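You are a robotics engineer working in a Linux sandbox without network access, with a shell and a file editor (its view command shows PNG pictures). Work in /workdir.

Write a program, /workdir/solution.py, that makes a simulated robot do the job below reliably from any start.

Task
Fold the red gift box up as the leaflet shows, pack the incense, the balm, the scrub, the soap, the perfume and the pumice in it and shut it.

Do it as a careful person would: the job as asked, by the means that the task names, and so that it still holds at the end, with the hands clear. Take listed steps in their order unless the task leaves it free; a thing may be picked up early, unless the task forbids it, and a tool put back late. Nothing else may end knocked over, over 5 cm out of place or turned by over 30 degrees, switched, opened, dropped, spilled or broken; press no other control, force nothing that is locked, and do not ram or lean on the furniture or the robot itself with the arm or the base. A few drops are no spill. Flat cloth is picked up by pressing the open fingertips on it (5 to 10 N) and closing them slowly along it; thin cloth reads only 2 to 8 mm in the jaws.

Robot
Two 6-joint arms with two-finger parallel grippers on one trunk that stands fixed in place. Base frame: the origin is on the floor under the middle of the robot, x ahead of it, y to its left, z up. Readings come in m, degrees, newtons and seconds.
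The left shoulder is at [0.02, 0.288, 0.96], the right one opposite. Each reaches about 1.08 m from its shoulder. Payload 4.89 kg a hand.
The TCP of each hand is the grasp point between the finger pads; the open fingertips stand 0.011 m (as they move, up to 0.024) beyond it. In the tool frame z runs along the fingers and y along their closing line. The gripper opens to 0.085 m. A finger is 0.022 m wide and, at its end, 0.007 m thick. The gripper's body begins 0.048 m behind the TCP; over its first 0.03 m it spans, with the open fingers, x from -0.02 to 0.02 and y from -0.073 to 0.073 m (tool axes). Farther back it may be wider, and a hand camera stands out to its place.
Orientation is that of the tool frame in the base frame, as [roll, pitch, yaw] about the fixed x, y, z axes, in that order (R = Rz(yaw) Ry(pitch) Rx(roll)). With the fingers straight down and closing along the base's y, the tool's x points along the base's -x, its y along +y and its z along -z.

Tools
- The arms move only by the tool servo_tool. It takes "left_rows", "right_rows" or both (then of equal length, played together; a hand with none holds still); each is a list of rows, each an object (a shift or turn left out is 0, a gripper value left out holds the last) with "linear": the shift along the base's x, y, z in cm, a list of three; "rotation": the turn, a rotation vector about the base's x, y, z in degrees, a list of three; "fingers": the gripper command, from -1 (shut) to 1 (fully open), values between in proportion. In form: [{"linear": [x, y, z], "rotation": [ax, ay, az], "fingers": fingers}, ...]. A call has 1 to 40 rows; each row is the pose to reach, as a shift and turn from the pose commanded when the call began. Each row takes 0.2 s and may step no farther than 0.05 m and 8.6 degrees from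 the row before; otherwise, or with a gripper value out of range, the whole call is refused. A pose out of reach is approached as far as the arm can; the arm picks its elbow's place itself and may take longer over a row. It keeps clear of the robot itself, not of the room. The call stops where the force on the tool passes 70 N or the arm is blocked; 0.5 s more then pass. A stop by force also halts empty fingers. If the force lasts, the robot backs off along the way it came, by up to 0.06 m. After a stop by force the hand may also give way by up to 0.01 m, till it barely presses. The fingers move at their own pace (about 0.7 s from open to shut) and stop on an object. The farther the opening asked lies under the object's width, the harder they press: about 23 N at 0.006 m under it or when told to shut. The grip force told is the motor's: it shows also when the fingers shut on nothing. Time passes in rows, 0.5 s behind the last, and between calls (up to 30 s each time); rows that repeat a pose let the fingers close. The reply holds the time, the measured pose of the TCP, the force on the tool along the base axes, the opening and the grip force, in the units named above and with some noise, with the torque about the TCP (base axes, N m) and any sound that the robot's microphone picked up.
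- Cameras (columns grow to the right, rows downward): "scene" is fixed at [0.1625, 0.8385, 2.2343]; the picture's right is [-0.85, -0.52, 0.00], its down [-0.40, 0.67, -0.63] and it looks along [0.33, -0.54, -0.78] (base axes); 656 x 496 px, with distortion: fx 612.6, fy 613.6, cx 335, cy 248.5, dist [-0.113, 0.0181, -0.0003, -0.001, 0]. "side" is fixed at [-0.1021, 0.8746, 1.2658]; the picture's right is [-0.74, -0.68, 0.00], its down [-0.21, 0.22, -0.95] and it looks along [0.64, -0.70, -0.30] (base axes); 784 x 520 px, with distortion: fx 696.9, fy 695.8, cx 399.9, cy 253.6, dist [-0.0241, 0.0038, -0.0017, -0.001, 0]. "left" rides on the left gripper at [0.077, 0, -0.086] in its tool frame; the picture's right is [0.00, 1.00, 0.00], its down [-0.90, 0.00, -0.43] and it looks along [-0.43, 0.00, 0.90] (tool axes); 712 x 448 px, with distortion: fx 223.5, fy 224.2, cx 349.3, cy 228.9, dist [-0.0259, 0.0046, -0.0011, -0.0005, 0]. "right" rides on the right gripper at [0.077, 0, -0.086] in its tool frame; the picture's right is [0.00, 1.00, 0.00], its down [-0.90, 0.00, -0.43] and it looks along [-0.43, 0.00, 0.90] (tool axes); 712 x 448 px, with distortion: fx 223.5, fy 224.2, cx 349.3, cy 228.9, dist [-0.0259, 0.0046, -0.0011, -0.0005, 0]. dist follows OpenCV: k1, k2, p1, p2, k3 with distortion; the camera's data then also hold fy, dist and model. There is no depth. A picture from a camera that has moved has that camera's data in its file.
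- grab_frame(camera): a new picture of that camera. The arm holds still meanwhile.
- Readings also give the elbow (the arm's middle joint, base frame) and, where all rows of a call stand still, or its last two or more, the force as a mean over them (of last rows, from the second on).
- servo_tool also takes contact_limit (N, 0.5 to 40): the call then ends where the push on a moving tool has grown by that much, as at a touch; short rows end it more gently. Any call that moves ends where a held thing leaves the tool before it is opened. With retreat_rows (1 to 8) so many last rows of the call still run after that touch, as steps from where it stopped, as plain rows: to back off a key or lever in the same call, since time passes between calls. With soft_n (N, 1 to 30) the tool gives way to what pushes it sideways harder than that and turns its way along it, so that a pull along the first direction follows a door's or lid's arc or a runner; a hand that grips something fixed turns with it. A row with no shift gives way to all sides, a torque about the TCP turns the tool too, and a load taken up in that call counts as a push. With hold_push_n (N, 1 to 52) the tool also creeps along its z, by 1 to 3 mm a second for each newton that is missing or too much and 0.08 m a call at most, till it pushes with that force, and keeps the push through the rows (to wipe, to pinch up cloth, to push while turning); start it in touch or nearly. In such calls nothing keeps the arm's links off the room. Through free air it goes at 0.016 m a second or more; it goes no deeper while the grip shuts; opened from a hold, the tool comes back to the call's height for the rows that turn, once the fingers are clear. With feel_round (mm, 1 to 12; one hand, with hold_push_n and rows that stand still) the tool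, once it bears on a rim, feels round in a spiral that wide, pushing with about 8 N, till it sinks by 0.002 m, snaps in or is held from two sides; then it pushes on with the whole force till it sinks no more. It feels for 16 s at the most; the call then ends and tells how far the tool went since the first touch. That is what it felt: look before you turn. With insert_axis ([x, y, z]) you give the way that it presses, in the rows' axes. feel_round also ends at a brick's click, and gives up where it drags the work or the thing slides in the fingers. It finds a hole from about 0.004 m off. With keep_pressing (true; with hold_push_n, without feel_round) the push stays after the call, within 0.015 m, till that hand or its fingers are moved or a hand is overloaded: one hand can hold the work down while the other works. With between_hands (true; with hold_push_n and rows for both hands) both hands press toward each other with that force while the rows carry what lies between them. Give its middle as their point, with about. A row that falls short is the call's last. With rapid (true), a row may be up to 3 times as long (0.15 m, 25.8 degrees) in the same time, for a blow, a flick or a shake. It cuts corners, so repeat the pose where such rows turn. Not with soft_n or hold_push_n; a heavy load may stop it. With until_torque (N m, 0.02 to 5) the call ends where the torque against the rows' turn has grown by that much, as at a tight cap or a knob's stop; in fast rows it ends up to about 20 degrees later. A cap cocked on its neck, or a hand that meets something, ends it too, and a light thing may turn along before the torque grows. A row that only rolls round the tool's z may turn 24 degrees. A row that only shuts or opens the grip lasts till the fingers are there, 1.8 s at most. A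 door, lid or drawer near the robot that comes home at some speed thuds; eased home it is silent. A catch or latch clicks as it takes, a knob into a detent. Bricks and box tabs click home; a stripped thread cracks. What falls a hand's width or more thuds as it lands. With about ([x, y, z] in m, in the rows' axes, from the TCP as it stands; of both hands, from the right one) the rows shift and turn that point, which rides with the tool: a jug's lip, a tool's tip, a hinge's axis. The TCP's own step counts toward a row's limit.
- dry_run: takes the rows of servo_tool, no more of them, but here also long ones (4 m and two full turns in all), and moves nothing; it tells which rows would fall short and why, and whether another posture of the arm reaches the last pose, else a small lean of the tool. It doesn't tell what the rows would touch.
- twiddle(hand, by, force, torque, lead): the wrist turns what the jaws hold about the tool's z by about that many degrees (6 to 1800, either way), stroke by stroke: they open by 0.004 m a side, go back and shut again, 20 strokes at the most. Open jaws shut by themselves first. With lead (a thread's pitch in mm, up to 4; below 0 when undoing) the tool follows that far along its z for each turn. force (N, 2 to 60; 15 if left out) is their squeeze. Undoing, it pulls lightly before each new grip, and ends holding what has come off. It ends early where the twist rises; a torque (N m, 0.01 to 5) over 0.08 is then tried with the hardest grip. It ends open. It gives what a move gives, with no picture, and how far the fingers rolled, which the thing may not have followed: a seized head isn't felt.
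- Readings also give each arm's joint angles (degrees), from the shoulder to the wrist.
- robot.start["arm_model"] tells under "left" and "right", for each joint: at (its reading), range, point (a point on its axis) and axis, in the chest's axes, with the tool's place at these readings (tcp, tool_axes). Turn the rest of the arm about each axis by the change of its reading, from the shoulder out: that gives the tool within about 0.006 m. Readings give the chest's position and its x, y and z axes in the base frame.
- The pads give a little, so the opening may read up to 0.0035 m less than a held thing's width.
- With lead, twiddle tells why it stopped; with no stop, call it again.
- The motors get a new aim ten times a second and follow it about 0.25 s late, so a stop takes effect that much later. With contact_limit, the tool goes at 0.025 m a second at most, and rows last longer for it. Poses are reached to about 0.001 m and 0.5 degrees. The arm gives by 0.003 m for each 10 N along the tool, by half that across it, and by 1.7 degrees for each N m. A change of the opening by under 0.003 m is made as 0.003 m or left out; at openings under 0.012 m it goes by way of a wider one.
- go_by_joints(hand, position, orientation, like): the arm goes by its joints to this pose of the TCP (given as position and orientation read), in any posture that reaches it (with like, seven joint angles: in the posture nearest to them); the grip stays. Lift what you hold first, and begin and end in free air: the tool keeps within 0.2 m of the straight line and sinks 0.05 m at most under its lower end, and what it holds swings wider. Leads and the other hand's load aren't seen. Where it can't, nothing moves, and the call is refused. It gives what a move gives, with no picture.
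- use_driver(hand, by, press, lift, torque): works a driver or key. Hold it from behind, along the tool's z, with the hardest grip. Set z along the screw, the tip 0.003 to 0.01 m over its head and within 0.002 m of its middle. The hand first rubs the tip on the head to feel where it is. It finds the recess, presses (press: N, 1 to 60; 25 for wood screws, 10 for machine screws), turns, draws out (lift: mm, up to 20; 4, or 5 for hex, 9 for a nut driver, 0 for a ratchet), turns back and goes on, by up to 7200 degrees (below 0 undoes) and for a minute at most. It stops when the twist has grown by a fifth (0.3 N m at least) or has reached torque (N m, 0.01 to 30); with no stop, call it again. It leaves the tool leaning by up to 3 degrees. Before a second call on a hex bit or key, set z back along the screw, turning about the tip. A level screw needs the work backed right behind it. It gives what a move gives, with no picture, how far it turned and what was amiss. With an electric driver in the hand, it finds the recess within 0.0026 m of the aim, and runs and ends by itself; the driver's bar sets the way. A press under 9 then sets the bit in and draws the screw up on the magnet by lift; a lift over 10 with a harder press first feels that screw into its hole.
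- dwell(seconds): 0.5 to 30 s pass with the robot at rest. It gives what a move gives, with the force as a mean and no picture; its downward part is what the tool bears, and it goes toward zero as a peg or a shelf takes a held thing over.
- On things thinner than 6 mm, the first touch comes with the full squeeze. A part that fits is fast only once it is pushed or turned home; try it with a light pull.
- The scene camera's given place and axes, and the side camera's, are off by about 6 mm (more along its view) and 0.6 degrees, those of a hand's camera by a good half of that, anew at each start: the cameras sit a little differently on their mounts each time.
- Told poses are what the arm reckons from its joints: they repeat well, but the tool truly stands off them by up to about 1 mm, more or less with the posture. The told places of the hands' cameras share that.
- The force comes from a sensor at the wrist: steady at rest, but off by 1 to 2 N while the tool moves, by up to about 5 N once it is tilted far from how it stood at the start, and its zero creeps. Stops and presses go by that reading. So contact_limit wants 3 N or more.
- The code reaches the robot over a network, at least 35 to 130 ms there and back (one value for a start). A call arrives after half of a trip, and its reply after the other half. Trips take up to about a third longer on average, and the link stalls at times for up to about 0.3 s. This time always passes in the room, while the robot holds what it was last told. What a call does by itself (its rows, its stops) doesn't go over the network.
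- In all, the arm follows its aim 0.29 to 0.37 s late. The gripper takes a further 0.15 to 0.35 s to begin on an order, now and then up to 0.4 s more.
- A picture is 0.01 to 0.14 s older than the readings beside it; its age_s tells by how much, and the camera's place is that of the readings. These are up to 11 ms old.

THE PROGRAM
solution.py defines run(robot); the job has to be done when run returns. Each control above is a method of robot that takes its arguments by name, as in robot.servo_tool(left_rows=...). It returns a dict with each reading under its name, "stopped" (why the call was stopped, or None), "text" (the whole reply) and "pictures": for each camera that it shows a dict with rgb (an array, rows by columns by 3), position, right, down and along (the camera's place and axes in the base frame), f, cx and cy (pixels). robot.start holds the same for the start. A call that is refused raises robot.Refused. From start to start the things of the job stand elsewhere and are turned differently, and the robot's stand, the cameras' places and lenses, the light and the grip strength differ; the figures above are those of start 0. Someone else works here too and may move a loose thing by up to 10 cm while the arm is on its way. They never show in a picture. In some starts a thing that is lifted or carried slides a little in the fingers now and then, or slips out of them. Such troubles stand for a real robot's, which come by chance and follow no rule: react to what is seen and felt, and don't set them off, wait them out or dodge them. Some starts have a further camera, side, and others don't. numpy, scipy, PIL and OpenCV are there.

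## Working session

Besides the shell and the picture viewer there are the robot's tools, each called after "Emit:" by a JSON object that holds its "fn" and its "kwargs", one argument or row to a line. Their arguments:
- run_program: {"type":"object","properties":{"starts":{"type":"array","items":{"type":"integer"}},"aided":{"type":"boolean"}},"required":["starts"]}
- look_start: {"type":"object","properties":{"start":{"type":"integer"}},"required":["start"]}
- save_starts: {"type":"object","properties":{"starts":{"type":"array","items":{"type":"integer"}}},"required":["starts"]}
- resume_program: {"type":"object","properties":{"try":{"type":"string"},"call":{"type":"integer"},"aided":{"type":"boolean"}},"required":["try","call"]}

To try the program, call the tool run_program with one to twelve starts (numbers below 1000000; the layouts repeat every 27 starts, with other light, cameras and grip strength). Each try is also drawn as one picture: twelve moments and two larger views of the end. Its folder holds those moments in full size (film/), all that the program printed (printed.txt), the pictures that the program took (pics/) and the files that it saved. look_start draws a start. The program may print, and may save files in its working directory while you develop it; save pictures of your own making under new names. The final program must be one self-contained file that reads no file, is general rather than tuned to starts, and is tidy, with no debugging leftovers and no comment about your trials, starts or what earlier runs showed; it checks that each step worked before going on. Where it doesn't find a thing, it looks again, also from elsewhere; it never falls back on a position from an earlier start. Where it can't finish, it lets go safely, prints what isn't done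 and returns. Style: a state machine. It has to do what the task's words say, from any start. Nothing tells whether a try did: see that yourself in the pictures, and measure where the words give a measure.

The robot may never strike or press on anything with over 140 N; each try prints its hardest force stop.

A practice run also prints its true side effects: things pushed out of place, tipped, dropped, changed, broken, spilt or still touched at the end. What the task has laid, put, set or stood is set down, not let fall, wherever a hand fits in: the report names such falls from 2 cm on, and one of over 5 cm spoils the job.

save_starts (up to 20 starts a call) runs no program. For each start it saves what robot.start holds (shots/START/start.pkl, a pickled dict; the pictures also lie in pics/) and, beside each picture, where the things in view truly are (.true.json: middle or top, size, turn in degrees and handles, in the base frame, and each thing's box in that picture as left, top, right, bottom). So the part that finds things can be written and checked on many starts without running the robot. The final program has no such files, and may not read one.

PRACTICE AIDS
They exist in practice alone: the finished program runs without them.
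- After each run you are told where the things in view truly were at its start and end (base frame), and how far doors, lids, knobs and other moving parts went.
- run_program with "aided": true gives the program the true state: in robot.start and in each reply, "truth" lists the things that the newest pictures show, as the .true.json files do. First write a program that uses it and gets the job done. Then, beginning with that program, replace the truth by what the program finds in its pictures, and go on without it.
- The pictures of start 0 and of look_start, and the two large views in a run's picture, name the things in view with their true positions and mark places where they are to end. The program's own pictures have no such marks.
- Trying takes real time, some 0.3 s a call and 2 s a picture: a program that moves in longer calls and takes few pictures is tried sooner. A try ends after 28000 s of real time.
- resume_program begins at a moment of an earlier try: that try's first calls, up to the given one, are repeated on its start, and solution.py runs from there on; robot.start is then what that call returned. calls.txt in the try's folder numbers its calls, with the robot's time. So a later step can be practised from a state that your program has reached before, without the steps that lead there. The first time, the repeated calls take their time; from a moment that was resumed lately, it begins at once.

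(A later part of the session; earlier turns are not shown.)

```bash
cd /workdir && cat src/c_model.py src/d_vision.py
```

```text
# The blank, in metres. u runs from the floor panel's middle toward the robot, v toward the lid.
CARD = 0.003
FLOOR_U, FLOOR_V, EAR_V, LID_V, FLAP_V, WING_U = 0.1015, 0.0815, 0.0783, 0.1305, 0.2835, 0.097
WALL, WALL_TOP, INNER_WALL, WING, FLAP = 0.049, 0.007, 0.046, 0.04, 0.0405
TAB_U = (0.039, 0.0725)
Panel = namedtuple("Panel", "parent hinge out outline")


def blank_panels():
    """Each panel's parent, a point on its crease, the way it lies from there, and its convex outline."""
    def panel(parent, hinge, out, *outline):
        return Panel(parent, np.r_[hinge, CARD / 2], np.r_[out, 0.0], np.array(outline))

    def strip(parent, start, end, half, end_half=None):
        far = end_half or half
        return panel(parent, (0, start), (0, np.sign(end - start)), (-half, start), (half, start), (far, end), (-far, end))

    ridge, rim = -FLOOR_V - WALL - WALL_TOP, FLOOR_U + WALL
    panels = {"floor": strip(None, -FLOOR_V, FLOOR_V, FLOOR_U),
              "front wall": strip("floor", -FLOOR_V, -FLOOR_V - WALL, FLOOR_U),
              "wall top": strip("front wall", -FLOOR_V - WALL, ridge, 0.0985),
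              "inner wall": strip("wall top", ridge, ridge - INNER_WALL, 0.0985, 0.096),
              "back wall": strip("floor", FLOOR_V, LID_V, FLOOR_U),
              "lid": strip("back wall", LID_V, FLAP_V, WING_U),
              "flap": strip("lid", FLAP_V, FLAP_V + FLAP, 0.0915, 0.0795)}
    for name, s in (("near", 1), ("far", -1)):
        def mirrored(parent, hinge, out, *outline):
            return panel(parent, *(np.multiply(point, (s, 1)) for point in (hinge, out) + outline))
        panels[name + " side"] = mirrored("floor", (FLOOR_U, 0), (1, 0), (FLOOR_U, -EAR_V), (rim, -EAR_V), (rim, EAR_V), (FLOOR_U, EAR_V))
        for end, t, tip in (("front", -1, 0.1369), ("back", 1, 0.1349)):
            outline = (0.104, EAR_V), (0.1485, EAR_V), (0.1485, tip - 0.016), (0.1385, tip), (0.104, tip)
            panels["%s %s ear" % (name, end)] = mirrored(name + " side", (0, t * EAR_V), (0, t), *[(u, t * v) for u, v in outline])
        outline = (WING_U, 0.1365), (0.111, 0.1445), (0.125, 0.159), (WING_U + WING, 0.182), (WING_U + WING, 0.2613), (WING_U, 0.2765)
        panels[name + " wing"] = mirrored("lid", (WING_U, 0), (1, 0), *outline)
        outline = (TAB_U[0], 0), (TAB_U[1], 0), (TAB_U[1], 0.003), (TAB_U[0], 0.003)
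        panels[name + " tab"] = mirrored("inner wall", (0, 0), (0, -1), *[(u, ridge - INNER_WALL - v) for u, v in outline])
    return panels


def blank_edges(spacing=0.007):
    """Points along the edges of both faces of each panel: the panel's index, the point, its face's and its rim's normal."""
    edges = []
    for index, (name, panel) in enumerate(PANELS.items()):
        for a, b in zip(panel.outline, np.roll(panel.outline, 1, axis=0)):
            rim = unit(np.cross(np.r_[b - a, 0], UP))
            rim *= np.sign(rim[:2] @ (a - panel.outline.mean(axis=0)))
            count = int(np.linalg.norm(b - a) / spacing)
            for point in np.linspace(a, b, count + 2)[1:-1]:
                if name != "inner wall" or not TAB_U[0] - 0.002 < abs(point[0]) < TAB_U[1] + 0.002:
                    edges += [(index, np.r_[point, z], face, rim) for z, face in ((0, -UP), (CARD, UP))]
    return [np.array(column) for column in zip(*edges)]


PANELS = blank_panels()
EDGE_PANEL, EDGE_POINT, EDGE_FACE, EDGE_RIM = blank_edges()


class Box:
    """Where the box lies and how far each crease is bent, in degrees."""

    def __init__(self, origin, heading, angles=None):
        self.origin, self.heading = np.array(origin, float), (heading + 180) % 360 - 180
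        self.angles = dict.fromkeys(PANELS, 0.0) if angles is None else dict(angles)
        self.V = np.array([*cs(heading), 0.0])
        self.U = np.cross(self.V, UP) * np.sign(-self.V[1])
        self.axes = np.column_stack([self.U, self.V, UP])

    def at(self, u, v, z=0.0):
        return self.origin + self.axes @ [u, v, z]

    def local(self, point):
        return (point - self.origin) @ self.axes

    def changed(self, changes):
        """A copy with amounts added to "x", "y", "z", "heading" or a panel's angle."""
        angles = {name: angle + changes.get(name, 0) for name, angle in self.angles.items()}
        return Box(self.origin + [changes.get(key, 0) for key in "xyz"], self.heading + changes.get("heading", 0), angles)

    def placements(self):
        """Each panel's turn and shift from the flat blank into the room."""
        placed = {None: (self.axes, self.origin)}
        for name, panel in PANELS.items():
            R, shift = placed[panel.parent]
            if self.angles[name]:
                bend = turn(np.cross(panel.out, UP), self.angles[name])
                R, shift = R @ bend, shift + R @ (panel.hinge - bend @ panel.hinge)
            placed[name] = R, shift
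        return [np.array(column) for column in zip(*(placed[name] for name in PANELS))]

    def edges(self):
        turns, shifts = self.placements()
        return np.einsum("nij,nj->ni", turns[EDGE_PANEL], EDGE_POINT) + shifts[EDGE_PANEL]

    def tray(self):
        """The corners of the space over the floor panel that the items fill."""
        return np.array([self.at(u, v, z) for u in (-0.098, 0.098) for v in (-0.072, 0.075) for z in (CARD, 0.025)])

    def corners(self):
        """The corners of both faces, panel by panel."""
        return [np.array([(u, v, z) for u, v in panel.outline for z in (0, CARD)]) @ R.T + shift
                for panel, R, shift in zip(PANELS.values(), *self.placements())]


RED_RATIO = 1.8  # red over green, between the card's and the table's
BLEED = 0.3  # pixels by which blur makes the card look larger


def sample(image, pixels, outside=0):
    x, y = (np.ascontiguousarray(pixels[..., i], np.float32) for i in (0, 1))
    return cv2.remap(image, x, y, cv2.INTER_LINEAR, borderValue=outside)


class View:
    """A picture and its camera. `mounts` holds how each camera truly sits: a turn and a shift in its own axes."""

    def __init__(self, camera, picture, opening, mounts):
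        self.camera, self.mounts = camera, mounts
        self.position = np.array(picture["position"])
        self.axes = np.column_stack([picture[key] for key in ("right", "down", "along")])
        self.focal = np.array([picture["f"], picture.get("fy", picture["f"])])
        self.centre = np.array([picture["cx"], picture["cy"]])
        self.distortion = picture.get("dist", np.zeros(5))
        self.rgb = cv2.GaussianBlur(picture["rgb"].astype(np.float32), (0, 0), 0.8) + 2
        y, x = (np.indices(self.rgb.shape[:2]).T - self.centre[::-1]).T / self.focal[0]
        fingers = (y > 0.135) & (np.abs(x) < (opening / 2 + 0.013) / 0.12 + 1.9 * (y - 0.135)) if camera in HANDS else y > 9
        self.seen = np.float32(~fingers)
        r, g, b = self.rgb.transpose(2, 0, 1)
        red = (r > RED_RATIO * g) & (g < 1.6 * b) & (r > 20)
        bright = g > 0.3 * np.percentile(g, 80)
        self.evidence = np.where(red, 1, -np.float32(bright)) * self.seen

    def eye(self):
        return self.position + self.axes @ self.mounts[self.camera][3:]

    def project(self, points):
        """Pixels of points; those far outside the picture are kept on their side of it."""
        local = (points - self.eye()) @ self.axes @ Rotation.from_rotvec(self.mounts[self.camera][:3]).as_matrix()
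        depth = np.maximum(local[..., 2], np.linalg.norm(local[..., :2], axis=-1) * (0.3 if self.camera in HANDS else 0.8))
        x, y = local[..., 0] / depth, local[..., 1] / depth
        k1, k2, p1, p2, k3 = self.distortion
        r2 = x * x + y * y
        radial = 1 + r2 * (k1 + r2 * (k2 + r2 * k3))
        bent = [x * radial + 2 * p1 * x * y + p2 * (r2 + 2 * x * x), y * radial + 2 * p2 * x * y + p1 * (r2 + 2 * y * y)]
        return np.stack(bent, axis=-1) * self.focal + self.centre

    def silhouette(self, corners):
        mask = np.zeros(self.seen.shape, np.uint8)
        pixels = np.int32(16 * self.project(np.vstack(corners)))
        for panel in np.split(pixels, np.cumsum([len(points) for points in corners])[:-1]):
            cv2.fillConvexPoly(mask, cv2.convexHull(panel), 1, shift=4)
        return mask

    def outline_matches(self, box, reach):
        """The model's edge points on its silhouette, their outward normals, and where red ends along these."""
        turns, points = box.placements()[0][EDGE_PANEL], box.edges()
        face, rim = (np.einsum("nij,nj->ni", turns, normals) for normals in (EDGE_FACE, EDGE_RIM))
        sight = points - self.eye()
        index = np.flatnonzero(np.sum(face * sight, axis=1) * np.sum(rim * sight, axis=1) < 0)
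        pixels, along, outward = (self.project((points + 0.001 * by)[index]) for by in (0, np.cross(face, rim), face + rim))
        normals = (along - pixels)[:, ::-1] * (1, -1)
        normals *= (np.sign(np.sum(normals * (outward - pixels), axis=1)) / np.linalg.norm(normals, axis=1))[:, None]
        ray = lambda start, offsets: start[:, None] + normals[:, None] * np.array(offsets)[:, None]
        offsets = np.arange(-reach, reach + 0.1, 0.5)
        red = sample(self.evidence, ray(pixels, offsets)) > 0.3
        ends = red[:, :-1] & ~red[:, 1:]
        end = pixels + normals * offsets[1:][np.argmin(np.where(ends, np.abs(offsets[1:]), 1e3), axis=1)][:, None]
        good = ends.any(axis=1) & (sample(self.evidence, ray(end, [-3, 4, 6])) * (1, -1, -1) > 0.9).all(axis=1)
        good &= ~sample(self.silhouette(box.corners()), ray(pixels, [3, 5])).any(axis=1)
        green = sample(self.rgb[..., 1], ray(end, np.arange(-3.25, 4.5, 0.5)))
        dark = np.clip((green[:, -1:] - green) / np.maximum(green[:, -1:] - green[:, :1], 1), 0, 1)
        found = end + normals * (0.5 * dark.sum(axis=1, keepdims=True) - 3.5)
        return index[good], normals[good], found[good]


def overlap(box, views):
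    """Red pixels under the model's silhouette, less the plainly not red ones."""
    corners = box.corners()
    return sum(np.sum(view.evidence * view.silhouette(corners)) for view in views)


def climb(box, views, strides, halvings):
    """Move the model by ever shorter strides while it covers the red better."""
    best = overlap(box, views)
    for scale in 0.5 ** np.arange(halvings):
        moved = True
        while moved:
            moved = False
            for key, sign in itertools.product(strides, (1, -1)):
                trial = box.changed({key: sign * scale * strides[key]})
                score = overlap(trial, views)
                if score > best:
                    box, best, moved = trial, score, True
    return box


def fit_outline(box, views, spreads, cameras=(), bleed_spread=0.05, slack=1.2):
    """Fit the model's outline to the pictures, and with it the mounts of the cameras named.

    `spreads` tells what may change and by about how much. Returns the box and the number of edge points that agree."""
    mounts, start = views[0].mounts, box
    scale = np.r_[list(spreads.values()), np.tile([0.007] * 3 + [0.004] * 3, len(cameras)), bleed_spread]

    def apply(x):
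        values = x * scale
        mounts.update(zip(cameras, values[len(spreads):-1].reshape(-1, 6)))
        return start.changed(dict(zip(spreads, values))), BLEED + values[-1]

    def misses(x):
        box, bleed = apply(x)
        points = box.edges()
        return np.concatenate([np.sum((view.project(points[index]) - found) * normals, axis=1) + bleed
                               for view, (index, normals, found) in zip(views, matches)])

    x = np.zeros(len(scale))
    for reach in (12, 6, 3, 2):
        matches = [view.outline_matches(apply(x)[0], reach) for view in views]
        x = least_squares(lambda x: np.r_[misses(x), 0.5 * x], x, loss="cauchy", f_scale=reach / 4, max_nfev=12).x
    return apply(x)[0], int(np.sum(np.abs(misses(x)) < slack))


class Grid:
    """A level patch of the room, seen from above: rows run along x, columns along y."""

    def __init__(self, low, high, cell):
        self.cell = cell
        self.xy = np.stack(np.meshgrid(*(np.arange(a, b, cell) for a, b in zip(low, high)), indexing="ij"), axis=-1)

    def pixels(self, view, z):
        return view.project(np.dstack([self.xy, np.full(self.xy.shape[:2], z)]))


def find_blank(views, table):
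    """The flat blank, from the largest red patch on the table."""
    grid = Grid((0.4, -0.8), (1.3, 0.8), 0.005)
    red = sum(sample(view.evidence, grid.pixels(view, table)) for view in views) > 0.5
    count, labels, stats, _ = cv2.connectedComponentsWithStats(np.uint8(red))
    if count < 2:
        raise Trouble("the blank is not in sight")
    patch = grid.xy[labels == 1 + np.argmax(stats[1:, cv2.CC_STAT_AREA])]
    length = np.linalg.eigh(np.cov(patch.T))[1][:, 1]
    trials = []
    for way in (length, -length):
        box = Box(np.r_[patch.mean(axis=0) - 0.055 * way, table], np.degrees(np.arctan2(way[1], way[0])))
        box = climb(box, views, {"x": 0.02, "y": 0.02, "z": 0.02, "heading": 6}, 3)
        trials.append(fit_outline(box, views, {"x": 0.02, "y": 0.02, "z": 0.02, "heading": 5}, bleed_spread=0.5))
    box, agreeing = max(trials, key=lambda trial: trial[1])
    if agreeing < 80:
        raise Trouble("the red patch doesn't look like the blank")
    return box


class Table:
    """The table top: its height, its front edge's x and its two ends' y."""

    def __init__(self, views, box):
        self.z = box.origin[2]
        grid = Grid((0.4, -1.0), (1.0, 1.0), 0.002)
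        x, y = grid.xy[:, 0, 0], grid.xy[0, :, 1]
        plans = [np.where(sample(view.seen * (cv2.dilate(view.evidence, np.ones((9, 9))) < 0.5), grid.pixels(view, self.z))[..., None] > 0.99,
                          np.log(sample(view.rgb, grid.pixels(view, self.z)) + 1), np.nan) for view in views]
        inside = x < box.origin[0]
        self.edge = self.first_step([plan[inside][::-1, np.abs(y) < 0.45] for plan in plans], x[inside][::-1])
        self.ends = []
        for sign in (-1, 1):
            outer = np.flatnonzero(sign * y > 0.4)[::sign]
            self.ends.append(self.first_step([plan[x > self.edge + 0.01][:, outer].swapaxes(0, 1) for plan in plans], y[outer]))

    def corners(self):
        return (self.edge, self.ends[0]), (self.edge + 0.6, self.ends[1])

    @staticmethod
    def first_step(plans, places):
        """Where, going through the rows, the colour first changes along nearly a whole row."""
        change = np.linalg.norm(np.concatenate([plan[6:] - plan[:-6] for plan in plans], axis=1), axis=2)
        strength = np.array([np.nanpercentile(row, 20) if np.isfinite(row).sum() > 120 else 0 for row in change])
        first = np.flatnonzero(strength > np.clip(0.4 * strength.max(), 0.025, 0.11))
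        if not len(first):
            raise Trouble("the table's edge is not in sight")
        near = slice(first[0], first[0] + 8)
        return np.average(places[3:-3][near], weights=strength[near] ** 3)


Kind = namedtuple("Kind", "length width height hue")  # hue: log red/green and log blue/green against the table's
KINDS = {"incense": Kind(0.045, 0.045, 0.022, None),
         "balm": Kind(0.045, 0.045, 0.022, (-0.35, -0.07)),
         "scrub": Kind(0.045, 0.045, 0.022, (0.04, -0.56)),
         "soap": Kind(0.052, 0.036, 0.020, (0.29, 0.16)),
         "perfume": Kind(0.058, 0.028, 0.022, (0.07, 0.44)),
         "pumice": Kind(0.050, 0.034, 0.019, (-0.05, 0.09))}
GREYS = ("incense", "pumice")
Item = namedtuple("Item", "name p yaw score")  # p: the middle of its underside; yaw: of its length


def is_tin(name):
    return KINDS[name].length == KINDS[name].width


class Colours:
    """Which pixels of a view have an item's colour, and which show bare ground. Labels and glare have the pumice's colour."""

    def __init__(self, view, table, box):
        self.view = view
        log = np.log(view.rgb)
        hue = log[..., [0, 2]] - log[..., 1:2]
        top = Grid((table.edge, table.ends[0]), (table.edge + 0.4, table.ends[1]), 0.004).pixels(view, table.z)
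        plain = sample(hue, top)[sample(view.evidence, top) < -0.99]
        hue -= np.median(plain, axis=0) if len(plain) else 0
        near = np.float32((np.abs(hue).max(axis=2) < 0.07) & (view.evidence < 0))[..., None]
        hue -= cv2.blur(hue * near, (101, 101)) / (cv2.blur(near, (101, 101))[..., None] + 0.02)
        around = cv2.morphologyEx(cv2.medianBlur(np.uint8(view.rgb[..., 0].clip(0, 255)), 5), cv2.MORPH_CLOSE, np.ones((91, 91)))
        dark = view.rgb[..., 0] < 0.5 * around
        card = (view.evidence > 0) & (cv2.dilate(view.silhouette(box.corners()), np.ones((15, 15))) > 0)
        self.masks = {"incense": dark & (np.abs(hue).max(axis=2) < 0.25)}
        for name, kind in list(KINDS.items())[1:]:
            size, (a, b) = np.linalg.norm(kind.hue), unit(kind.hue)
            toward, aside = hue @ (a, b), np.abs(hue @ (-b, a))
            self.masks[name] = (toward > 0.5 * size) & (toward < 1.8 * size + 0.05) & (aside < 0.05 + 0.2 * toward)
        tray = view.silhouette([box.tray()]) > 0
        coloured = np.any([self.masks[name] for name in KINDS if name not in GREYS], axis=0)
        grey = tray & ~coloured & (view.rgb[..., 0] < 1.6 * view.rgb[..., 1])
        for name in GREYS:
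            self.masks[name] = np.where(tray, grey, self.masks[name])
        table_top = (np.abs(hue).max(axis=2) < 0.15) & ~self.masks["pumice"]
        self.masks["bare"] = np.where(tray, ~grey, table_top | card)
        self.dark = dark & ~tray

    def plan(self, mask, grid, z):
        """A mask laid on a level; NaN where the camera doesn't see."""
        pixels = grid.pixels(self.view, z)
        return np.where(sample(self.view.seen, pixels) > 0.99, sample(np.float32(mask), pixels), np.nan)

    def match(self, name, grid, z, yaws):
        """How well the item's top and the bare ground around it match, for each yaw and cell."""
        kind, masks = KINDS[name], self.masks
        body, top = (np.nan_to_num(self.plan(mask, grid, z + kind.height)) for mask in (masks[name], masks[name] | masks["pumice"]))
        lettering = np.ones((int(0.0025 / grid.cell) * 2 + 1,) * 2)
        body, top = (cv2.morphologyEx(plan, cv2.MORPH_CLOSE, lettering) for plan in (body, top))
        ground = masks["bare"] & ~masks[name] & ~(self.dark & (name == "incense"))
        bare = np.nan_to_num(np.fmax(self.plan(ground, grid, z), self.plan(ground, grid, z + kind.height)), nan=0.5)
        half = int(0.045 / grid.cell)
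        x, y = np.mgrid[-half:half + 1, -half:half + 1] * grid.cell

        def mean(image, depth):
            kernel = np.float32(np.clip(depth / grid.cell + 0.5, 0, 1))
            return cv2.filter2D(image, -1, kernel / kernel.sum(), borderType=cv2.BORDER_CONSTANT).clip(0, 1)

        scores = []
        for c, s in map(cs, yaws):
            along, across = np.abs(x * c + y * s), np.abs(y * c - x * s)
            depth = kind.width / 2 - np.hypot(x, y) if is_tin(name) else np.minimum(kind.length / 2 - along, kind.width / 2 - across)
            unlabelled = depth if is_tin(name) else np.minimum(depth, across - 0.3 * kind.width)
            scores.append(mean(bare, np.minimum(-depth, depth + 0.008)) ** 2 * mean(top, depth) * np.sqrt(mean(body, unlabelled)))
        return np.array(scores)


def find_item(name, colours, low, high, z, taken=()):
    """The best match for an item between two corners, away from places that are taken. Steep views count most."""
    def within(grid, low, high):
        return ((grid.xy > low) & (grid.xy < high)).all(axis=2)

    grid, yaws = Grid(np.subtract(low, 0.045), np.add(high, 0.045), 0.002), [0] if is_tin(name) else np.arange(0, 180, 12)
    scores, weights = [], []
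    for seen in colours:
        down = seen.view.eye()[2] - z
        steep = down ** 2 / (down ** 2 + np.sum((grid.xy - seen.view.eye()[:2]) ** 2, axis=2))
        weights.append(steep ** 2 * (cv2.erode(sample(seen.view.seen, grid.pixels(seen.view, z + 0.02)), np.ones((15, 15))) > 0.99))
        scores.append(seen.match(name, grid, z, yaws))
    votes = [weight * cv2.dilate(score.max(axis=0), np.ones((7, 7))) for weight, score in zip(weights, scores)]
    total = sum(votes) / (sum(weights) + 0.02) * within(grid, low, high)
    for place in taken:
        total *= np.linalg.norm(grid.xy - place[:2], axis=2) > 0.027
    cell = np.unravel_index(np.argmax(total), total.shape)
    best = np.argmax([vote[cell] for vote in votes])
    near = scores[best] * within(grid, grid.xy[cell] - 0.007, grid.xy[cell] + 0.007)
    k, i, j = np.unravel_index(np.argmax(near), near.shape)
    place, yaws = grid.xy[i, j], [0] if is_tin(name) else yaws[k] + np.arange(-9, 10, 1.5)
    grid = Grid(place - 0.049, place + 0.049, 0.0007)
    near = colours[best].match(name, grid, z, yaws) * within(grid, place - 0.004, place + 0.004)
    k, i, j = np.unravel_index(np.argmax(near), near.shape)
    return Item(name, np.r_[grid.xy[i, j], z], yaws[k], total[cell])
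```

```bash
cd /workdir && cat src/e_scene.py src/f_fold.py
```

```text
OVERVIEWS = ((0.72, 0.30, 0.42, 10), (0.80, 0.19, 0.36, 10), (0.84, 0.34, 0.34, 0), (0.74, 0.24, 0.44, 20))  # x, |y|, height, lean


def overview_pose(hand, number, table):
    """One of the poses from which a hand's camera sees its half of the table."""
    x, y, height, lean = OVERVIEWS[number % len(OVERVIEWS)]
    c, s = cs(lean)
    return Pose(np.array([x, y if hand == "left" else -y, table + height]), tool_axes(-UP * c + AHEAD * s, -AHEAD), 0.0)


class Scene:
    """What the cameras have shown: the table, the box, the items and whatever else stands about."""

    def __init__(self, robot, arms):
        self.robot, self.arms = robot, arms
        self.mounts = {camera: np.zeros(6) for camera in HANDS + ("scene",)}
        self.table = self.box = self.clutter = None
        self.items, self.locked, self.calibrated, self.folded = {}, (), False, False

    def view(self, camera):
        picture = self.robot.grab_frame(camera=camera)["pictures"][camera]
        return View(camera, picture, self.arms.measured(camera).w if camera in HANDS else 0.0, self.mounts)

    def track(self, views, doubted=(), least=40):
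        """Find the box again, and the angles of panels that may be anywhere. Returns how far the box has moved."""
        def with_angles(box):
            ranges = [np.arange(0, 97 if "wall" in name else 111, 6 * len(doubted)) - box.angles[name] for name in doubted]
            trials = [box.changed(dict(zip(doubted, changes))) for changes in itertools.product(*ranges)]
            best = climb(max(trials, key=lambda trial: overlap(trial, views)), views, dict.fromkeys(doubted, 6), 2)
            if overlap(best, views) > overlap(box, views) + 40:
                box = best
            bent = {name: 4 if name in doubted else 0.5 for name, angle in box.angles.items() if angle > 5 and name not in self.locked}
            return fit_outline(box, views, {"x": 0.01, "y": 0.01, "heading": 2, **bent}, slack=1.2 if self.calibrated else 3)

        before = self.box
        trials = [with_angles(box) for box in (before, climb(before, views, {"x": 0.02, "y": 0.02, "heading": 5}, 3))]
        box, agreeing = max(trials, key=lambda trial: trial[1])
        if agreeing < least:
            raise Trouble("the box's outline is not where the red is")
        self.box = Box(box.origin, box.heading, {**before.angles, **{name: box.angles[name] for name in doubted}})
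        return max(np.linalg.norm(box.at(0, v) - before.at(0, v)) for v in (-FLOOR_V, FLAP_V))

    def level(self, point):
        """The height that an item at this place stands on."""
        u, v, _ = self.box.local(point)
        return self.table.z + CARD * (abs(u) < FLOOR_U and abs(v) < FLOOR_V)

    def search(self, name, colours, low, high):
        """The best match for an item between two corners, where no other item is known to lie."""
        others = [other.p for other in self.items.values() if other.name != name]
        item = find_item(name, colours, low, high, self.level(np.r_[np.add(low, high) / 2, 0]), others)
        return item._replace(p=np.append(item.p[:2], self.level(item.p)))

    def find_items(self, views, names):
        """Look for items all over the table, the most striking colours first, and note what else stands there."""
        table = self.table
        colours = [Colours(view, table, self.box) for view in views]
        for name in names:
            self.items.pop(name, None)
        for name in sorted(names, key=GREYS.__contains__):
            item = self.search(name, colours, *table.corners())
            if item.score < 0.3:
                raise Trouble("the %s is not in sight" % name)
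            self.items[name] = item
        grid = Grid(*table.corners(), 0.005)
        free = sum(np.nan_to_num(seen.plan(seen.masks["bare"] & ~seen.dark, grid, table.z)) for seen in colours if seen.view.camera in HANDS)
        taken = np.uint8(free < 0.5)
        for item in self.items.values():
            taken[np.linalg.norm(grid.xy - item.p[:2], axis=2) < 0.036] = 0
        self.clutter = grid.xy[cv2.morphologyEx(taken, cv2.MORPH_OPEN, np.ones((5, 5))) > 0]

    def sight(self, hand, name):
        """Find an item again with the camera of the hand that hovers over it; None if it isn't there."""
        item, colours = self.items[name], Colours(self.view(hand), self.table, self.box)
        for reach, least in ((0.03, 0.55), (0.13, 0.4)):
            found = self.search(name, [colours], item.p[:2] - reach, item.p[:2] + reach)
            if found.score > least:
                self.items[name] = found
                return found
        return None

    def strays(self, views):
        """The items that are plainly seen outside the box."""
        colours = [Colours(view, self.table, self.box) for view in views]
        found = [self.search(name, colours, *self.table.corners()) for name in KINDS]
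        return [item.name for item in found if item.score > 0.55 and not is_inside(self.box, item, 0.02)]

    def obstacles(self, without, box):
        """Points on everything but one item that a hand could run into."""
        edges = box.edges()
        points = [edges[edges[:, 2] > self.table.z + 0.006]]
        points += [item_rim(item) for item in self.items.values() if item.name != without]
        points += [np.c_[self.clutter, np.full(len(self.clutter), self.table.z + z)] for z in (0.015, 0.04, 0.07)]
        return np.vstack(points)


def item_rim(item):
    """Points round the top of an item."""
    kind, (c, s) = KINDS[item.name], cs(np.arange(0, 360, 7.5))
    rim = np.c_[c, s] if is_tin(item.name) else np.clip(np.sqrt(2) * np.c_[c, s], -1, 1)
    return item.p + np.c_[rim * (kind.length / 2, kind.width / 2), np.full(len(c), kind.height)] @ turn(UP, item.yaw).T


CRADLE = 0.034  # the opening with which the fingers straddle the crease between lid and flap
TUCK = ((24, 75), (23, 92), (22, 108), (21, 122), (18, 125), (15, 122), (12, 116))  # degrees ajar, and the flap's bend with all give


class Flap:
    """A panel that is swung up about its crease by the sides of the fingers."""

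    def __init__(self, hinge, out, length, along, camera, opening=0.05):
        self.hinge, self.out, self.length, self.along, self.camera = hinge, out, length, along, camera
        self.opening = opening

    def contact(self, angle, press, depth, lean=0.0):
        """Where a fingertip's leading corner goes: (outward, up) from the crease."""
        c, s = cs(angle)
        edge = np.array([self.length * c + CARD / 2 * s, self.length * s - CARD / 2 * c])
        c, s = cs(max(90 - lean, angle))
        return edge - depth * np.array([c, s]) + press * np.array([-s, c])

    def pose(self, first, second, lean=0.0):
        """The pose that puts the two fingers at their contacts."""
        half = self.along * (self.opening + PAD) / 2
        a = self.hinge + half + self.out * first[0] + UP * first[1]
        b = self.hinge - half + self.out * second[0] + UP * second[1]
        c, s = cs(lean)
        across = unit(np.cross(b - a, UP * c + self.out * s))
        across *= np.sign(across @ self.out)
        down = np.cross(across, unit(b - a))
        R = tool_axes(down * -np.sign(down[2]), across * np.sign(self.camera @ self.out))
        return tips_at((a + b) / 2 + across * HALF_FINGER, R, self.opening)

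    def both(self, angle, press, depth, lean=0.0):
        point = self.contact(angle, press, depth, lean)
        return self.pose(point, point, lean)


class Folder:
    """The hands' work on the card. `front` is the hand at the front wall's end of the blank, `back` that at the lid's."""

    def __init__(self, arms, scene):
        self.arms, self.scene = arms, scene

    box = property(lambda self: self.scene.box)
    front = property(lambda self: "left" if self.box.V[1] < 0 else "right")
    back = property(lambda self: "right" if self.box.V[1] < 0 else "left")

    def safe_level(self):
        return max(self.box.edges()[:, 2].max() + 0.055, self.box.origin[2] + 0.12)

    def over(self, hand, pose):
        self.arms.arrive(hand, *self.arms.way_over(hand, pose, self.safe_level()))

    def views_from(self, poses):
        self.arms.move_both({hand: self.arms.way_over(hand, pose, self.safe_level()) for hand, pose in poses.items()}, rest=3)
        for hand in poses:
            self.arms.sync(hand)
        return [self.scene.view(hand) for hand in poses]

    def lookout(self, hand, spin=0.0, u=0.0, z=0.17):
        """A pose from which a hand's camera sees its end of the box."""
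        box, sv = self.box, 1 if hand == self.back else -1
        z = max(z, self.safe_level() - box.origin[2] + 0.015 * sv)
        c, s = cs(spin)
        return Pose(box.at(u, 0.065 + 0.205 * sv, z), tool_axes(-UP, sv * box.V * c + box.U * s), 0.0)

    def press(self, hand, force, stiffness):
        if not self.arms.touch(hand, -0.018 * UP):
            raise Trouble("the %s hand found nothing to press on" % hand)
        self.arms.lean_on(hand, -UP, force, stiffness, 0.006)
        self.arms.pressing[hand] = self.arms.aim[hand]

    def hold(self, hand, u, v, force=25, toward=0.0, lean=26.0):
        """Pin the card to the table with shut fingers that lean away from the other hand."""
        box, (c, s), (tc, ts) = self.box, cs(lean), cs(toward)
        along = box.V * (1 if hand == self.back else -1)
        away = along * tc + box.U * ts
        R = tool_axes(-UP * c - away * s, box.U * tc - along * ts)
        self.over(hand, tips_at(box.at(u, v, CARD + 0.008) + (UP * s - away * c) * PAD, R, 0.0))
        self.press(hand, force, 2100)
        self.confirm(hand)

    def confirm(self, holder):
        """With the box held, the free hand's camera tells exactly where it lies."""
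        hand = self.front if holder == self.back else self.back
        if self.scene.track([self.scene.view(hand)], least=12) > 0.012:
            raise Trouble("the box has moved")

    def let_go(self, hand):
        self.arms.pressing.pop(hand, None)
        self.arms.arrive(hand, shifted(self.arms.aim[hand], 0.03 * UP), step=0.015)

    def feel_table(self):
        """The table's height, by a touch on the floor panel."""
        arms, box, hand = self.arms, self.box, self.back
        c, s = cs(12)
        self.over(hand, tips_at(box.at(0.03, 0.03, 0.035), tool_axes(-UP * c + AHEAD * s, -AHEAD), 0.0))
        if not arms.touch(hand, -0.06 * UP):
            raise Trouble("the table was not felt")
        arms.lean_on(hand, -UP, 5, 3000, 0.006)
        z = tips_of(arms.measured(hand))[2] - 0.7 * HALF_FINGER * s - CARD
        self.let_go(hand)
        return z

    def drag(self, goal):
        """Slide the box toward a place with fingertips pressed on it. They slip a little, so they go farther."""
        box, arms, table = self.box, self.arms, self.scene.table
        spots = {self.front: [(u, v) for v in (-0.11, -0.06, -0.02) for u in (0, 0.035, 0.07) if v > -0.03 or box.angles["front wall"] < 5],
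                 self.back: [(u, v) for v in (0.24, 0.20) for u in (0, -0.035, 0.035)]}
        for hand in spots:
            poses = [tips_at(box.at(u, v, CARD + 0.008), tool_axes(-UP, box.U), 0.0) for u, v in spots[hand]]
            poses = [pose for pose in poses if pose.p[0] > table.edge + 0.015 and arms.reaches(hand, pose, table.ends)]
            if not poses:
                raise Trouble("the %s hand can't reach the box" % hand)
            self.over(hand, poses[0])
            self.press(hand, 9, 3300)
        arms.pressing.clear()
        self.slide(spots, 1.2 * (goal.origin - box.origin), 1.3 * (goal.heading - box.heading))
        arms.move_both({hand: [shifted(arms.aim[hand], z * UP) for z in (0.005, 0.02, 0.05)] for hand in spots})
        self.scene.box = goal

    def tow(self, goal):
        """Slide the locked tray to a place by its double front wall."""
        box, arms, hand = self.box, self.arms, self.front
        pose = tips_at(box.at(0, WALL_TOP / 2 - FLOOR_V, 0.036), tool_axes(-UP, box.U), 0.035)
        self.over(hand, shifted(pose, 0.025 * UP))
        if arms.touch(hand, -0.025 * UP):
            raise Trouble("a finger came down on the front wall")
        arms.grip(hand, 0.0)
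        arms.move(hand, arms.aim[hand], rest=1)
        if not 0.006 < arms.measured(hand).w < 0.013:
            raise Trouble("the front wall is not between the fingers")
        self.slide([hand], goal.origin - box.origin, goal.heading - box.heading)
        arms.grip(hand, pose.w)
        arms.arrive(hand, shifted(arms.aim[hand], 0.05 * UP))
        self.scene.box = goal

    def slide(self, hands, shift, spin):
        """Move hands as one, by a shift and a turn about the box's middle."""
        def carried(pose, t):
            R = turn(UP, t * spin)
            return Pose(middle + t * shift + R @ (pose.p - middle), R @ pose.R, pose.w)

        middle, way = self.box.origin, np.linalg.norm(shift) + 0.25 * abs(np.radians(spin))
        self.arms.move_both({hand: [carried(self.arms.aim[hand], t) for t in steps(0, 1, 0.012 / max(way, 0.024))] for hand in hands}, rest=1)

    def lift_flat(self, hand, flap, press):
        """Lift a flap off the table: one finger raises its edge by friction, the other slips below it. Returns its angle."""
        arms = self.arms
        above = flap.pose(flap.contact(0, -0.007, -0.006), flap.contact(0, -0.013, -0.006))
        self.over(hand, above)
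        arms.move(hand, shifted(above, -0.0055 * UP), rest=3)
        lower = 0.0005 - arms.lean_on(hand, -UP, 5, 3300, 0.005)
        if lower > 0.002:
            raise Trouble("the %s hand came down on something" % hand)
        beside = shifted(above, (lower - 0.0057) * UP)
        arms.move(hand, beside, shifted(beside, -0.005 * flap.out), rest=3)
        outward = 0.002 - arms.lean_on(hand, -flap.out, 8, 3300, 0.010)
        flap.hinge = flap.hinge + UP * lower + flap.out * outward
        lift = np.degrees(0.0062 / flap.length)

        def edge(angle, by):
            return flap.contact(angle, by, 0)

        arms.move(hand, *[flap.pose(edge(angle, press), edge(0, press - 0.006)) for angle in np.array([0, 0, 1, 2, 3]) * lift / 3], rest=2)
        path = [flap.pose(edge(lift, press), edge(0, by)) for by in steps(press - 0.006, press, 0.002)]
        path += [flap.pose(edge(lift, by), edge(0, press)) for by in steps(press, press - 0.006, 0.002)]
        for angle in steps(lift, 4 * lift, lift / 2):
            lag = 0.006 * (4 - angle / lift) / 3
            path.append(flap.pose(flap.contact(angle, press - lag, 0.006 - lag), flap.contact(angle, press, 0.006)))
        arms.move(hand, *path, rest=2)
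        return 4 * lift

    def swing(self, hand, flap, start, goal, press, depth=0.006, lean=(0, 0, 0)):
        """Push a flap round to an angle, and follow it as it springs back."""
        def pose(angle, press):
            return flap.both(angle, press, np.interp(angle, [60, 100], [depth, 0.010]), np.interp(angle, [0, 100, 160], lean))

        size = np.degrees(0.005 / flap.length)
        self.arms.move(hand, *[pose(angle, np.interp(angle, [30, 60], [press, 0.002])) for angle in steps(start, goal, size)], rest=2)
        path = [pose(angle, 0) for angle in steps(goal, springs_back(goal) - 6, 2 * size)]
        self.arms.arrive(hand, *path, shifted(path[-1], 0.008 * flap.out + 0.015 * UP))

    def fold_flat(self, hand, flap, angle, goal, press):
        """Fold a flap that lies on the table, or stands at `angle` from an earlier fold."""
        if angle < 15:
            start = self.lift_flat(hand, flap, press)
        else:
            start = angle - 15
            self.over(hand, flap.both(start, -0.003, 0.006))
        self.swing(hand, flap, start, goal, press)

    def fold_overhang(self, hand, flap, goal, lean=36, standoff=0.022):
        """Fold a flap that sticks out beyond the table's edge, from below."""
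        below = flap.both(0, 0, 0.012, lean)
        self.over(hand, shifted(below, standoff * flap.out))
        self.arms.move(hand, below, step=0.008)
        self.swing(hand, flap, 0, goal, 0.001, 0.012, (lean, 20, 0))

    def fold_ear(self, hand, su, sv):
        """Shut fingers stand behind the ear and turn with it about its upright crease."""
        box, arms = self.box, self.arms
        c, s = cs(8)
        axis, inward = UP * c + su * box.U * s, UP * s - su * box.U * c
        hinge = box.at(su * FLOOR_U, sv * EAR_V, 0.007)

        def pose(angle):
            c, s = cs(angle)
            ear, behind = sv * box.V * c + inward * s, sv * box.V * s - inward * c
            R = tool_axes(-axis, behind + 0.25 * sv * box.V * (angle < 5))
            return tips_at(hinge + 0.036 * ear + (HALF_FINGER + CARD / 2) * behind, R, 0.0)

        self.over(hand, shifted(pose(0), 0.044 * su * box.U))
        arms.move(hand, pose(0), step=0.008)
        arms.move(hand, *[pose(angle) for angle in steps(0, 170, 7.6)], rest=2)
        arms.move(hand, *[pose(angle) for angle in steps(170, 80, 7.6)])
        arms.arrive(hand, *[shifted(pose(80), 0.015 * sv * box.V + z * UP) for z in (0, 0.06)])

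    def hold_side(self, hand):
        """Grip the far side upright, with the inner fingertip pressing on the floor panel."""
        box, arms = self.box, self.arms
        c, s = cs(25)
        R = turn(box.V, 2 * np.sign(np.cross(box.V, UP) @ box.U)) @ tool_axes(-UP * c - box.V * s, box.V)
        self.over(hand, tips_at(box.at(-FLOOR_U - 0.002, 0.02, CARD + 0.008 + HALF_FINGER * s), R, 0.055))
        arms.arrive(hand, tips_at(box.at(-FLOOR_U + 0.0005, 0.02, CARD + 0.008 + HALF_FINGER * s), R, 0.0))
        if not 0.001 < arms.measured(hand).w < 0.006:
            raise Trouble("the side is not between the fingers")
        arms.lean_on(hand, -UP, 16, 2500, 0.006)
        arms.pressing[hand] = arms.aim[hand]
        self.confirm(hand)

    def roll_front(self, hand):
        """Stand the front wall up, roll the inner wall over the ears, and pinch the two together."""
        box, arms, opening = self.box, self.arms, 0.042
        wall = Flap(box.at(0.005, -FLOOR_V, CARD / 2), -box.V, WALL + WALL_TOP + INNER_WALL, box.U, -box.V, opening)
        top = Flap(wall.hinge + WALL * UP, -box.V, WALL_TOP + INNER_WALL, box.U, -box.V, opening)
        self.over(hand, wall.both(22, 0, 0.010))
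        arms.move(hand, *[wall.both(angle, 0.001, 0.010) for angle in steps(22, 90, 4)], rest=2)
        arms.move(hand, *[top.both(angle, 0.002, 0.010) for angle in steps(90, 174, 5)], rest=2)
        start = arms.aim[hand]
        pivot = start.p + box.U * (opening + PAD) / 2 + 0.007 * box.V
        turns = [turn(np.cross(box.U, box.V), angle) for angle in steps(0, 90, 7.5)]
        arms.move(hand, *[Pose(pivot + R @ (start.p - pivot), R @ start.R, opening) for R in turns], rest=2)
        u = box.local(arms.aim[hand].p)[0]
        for outside, z, w in ((0.006, 0.012, opening), (0.002, 0.014, 0.030), (0.002, 0.016, 0.020), (0.002, 0.018, 0.011),
                              (-0.0034, 0.019, 0.0), (-0.0034, 0.014, 0.0)):
            arms.move(hand, tips_at(box.at(u, w / 2 - FLOOR_V - outside, z), arms.aim[hand].R, w), step=0.004, rest=4)
        if not 0.006 < arms.measured(hand).w < 0.013:
            raise Trouble("the double wall is not between the fingers")

    def seat_tabs(self, hand, pincher):
        """Press the pinched wall down until its tabs are in the floor's slots."""
        box, arms = self.box, self.arms
        arms.pressing.pop(hand, None)
        arms.move(hand, shifted(arms.aim[hand], 0.006 * UP)._replace(w=0.03), rest=3)
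        arms.arrive(hand, shifted(arms.aim[hand], 0.07 * UP))
        c, s = cs(25)
        ridge = tips_at(box.at(-0.075, -FLOOR_V + 0.007, 0.058), tool_axes(-UP * c - box.V * s, box.V), 0.0)
        arms.arrive(hand, shifted(ridge, 0.025 * UP), ridge)
        for _ in range(4):
            arms.lean_on(hand, -UP, 10, 2500, 0.008)
        for _ in range(3):
            arms.move(pincher, shifted(arms.aim[pincher], -0.004 * UP), rest=3)
        arms.move(pincher, shifted(arms.aim[pincher], 0.012 * UP), rest=3)
        arms.grip(pincher, 0.02)
        arms.arrive(pincher, shifted(arms.aim[pincher], 0.08 * UP))
        arms.arrive(hand, shifted(arms.aim[hand], 0.05 * UP))

    def swing_lid(self, hand, holder):
        """Swing the back wall up and the lid over, while the other hand holds the box by its rim. The first stays on the lid."""
        box, arms, (c, s) = self.box, self.arms, cs(40)
        self.over(holder, tips_at(box.at(0.0, -FLOOR_V - 0.001, 0.060), tool_axes(-UP * c + box.V * s, -box.V), 0.0))
        self.press(holder, 20, 1800)
        wall = Flap(box.at(0, FLOOR_V, CARD / 2), box.V, FLAP_V - FLOOR_V, box.U, box.V, 0.0)
        lid = Flap(wall.hinge + WALL * UP, box.V, FLAP_V - LID_V, box.U, box.V, 0.0)
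        start = np.clip(box.angles["back wall"] + box.angles["lid"] - 10, 5, 20)
        path = [wall.both(angle, 0, min(angle / 1000, 0.02), 25) for angle in np.r_[start, steps(start, 90, 4)]]
        self.over(hand, shifted(path[0], 0.03 * box.V))
        box.angles.update({"back wall": 55, "lid": 42})  # where they spring to if they are let go
        path += [lid.both(angle, 0, np.interp(angle, [110, 150], [0.02, 0.08]), 25) for angle in steps(90, 150, 3)]
        arms.move(hand, *path, rest=2)
        arms.pressing.clear()
        arms.move(holder, shifted(arms.aim[holder], 0.015 * UP), shifted(arms.aim[holder], 0.02 * UP - 0.06 * box.V))

    def cradle(self, ajar, bent):
        """The pose with one fingertip on the lid and the other on its flap, for given angles of the two."""
        box, (c, s), (bc, bs) = self.box, cs(ajar), cs(bent)
        back, outer = box.V * c - UP * s, box.V * s + UP * c
        crease = box.at(0, FLOOR_V, CARD / 2 + WALL) - (FLAP_V - LID_V) * back
        on_flap = CARD / 2 * (outer * bc - back * bs) - 0.023 * (back * bc + outer * bs)
        drop = CARD / 2 - on_flap @ outer
        along = np.sqrt(CRADLE ** 2 - drop ** 2)
        return tips_at(crease + on_flap + (outer * drop + back * along) / 2, tool_axes(back * drop - outer * along, box.U), CRADLE)

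    def tuck(self, hand, backer):
        """One hand backs the box, while the other bends the flap in, takes the lid down with it and presses it flush."""
        box, arms, (c, s) = self.box, self.arms, cs(25)
        self.over(hand, self.cradle(38, 50))
        arms.move(hand, *[self.cradle(ajar, 55) for ajar in steps(38, 25, 3)], rest=2)
        R = tool_axes(-UP * c - box.V * s, box.V)
        behind = tips_at(box.at(0, FLOOR_V + CARD, 0.042) + HALF_FINGER * R[:, 0], R, 0.0)
        arms.move(backer, shifted(arms.aim[backer], 0.015 * UP), shifted(arms.aim[backer], 0.03 * UP + 0.07 * box.V))
        self.over(backer, shifted(behind, 0.02 * box.V))
        arms.move(backer, behind, step=0.005, rest=2)
        for angles in TUCK:
            arms.move(hand, self.cradle(*angles), step=0.003, rest=2, contact_limit=14)
        upright = tips_at(box.at(0, -0.044 - CRADLE / 2, 0.078), tool_axes(-UP, box.U), CRADLE)
        arms.move(hand, upright, swing=5, rest=2)
        arms.touch(hand, (WALL - 0.078) * UP, limit=12)
        if box.local(tips_of(arms.measured(hand)))[2] > WALL + CARD + 0.005:
            raise Trouble("the lid doesn't go down")
        arms.move(backer, shifted(arms.aim[backer], 0.02 * box.V), shifted(arms.aim[backer], 0.05 * box.V + 0.1 * UP))
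        arms.arrive(hand, shifted(arms.aim[hand], 0.06 * UP), step=0.01)


def springs_back(angle):
    """About where a crease comes to rest after it was bent to an angle."""
    return 0.57 * (angle - 9)
```

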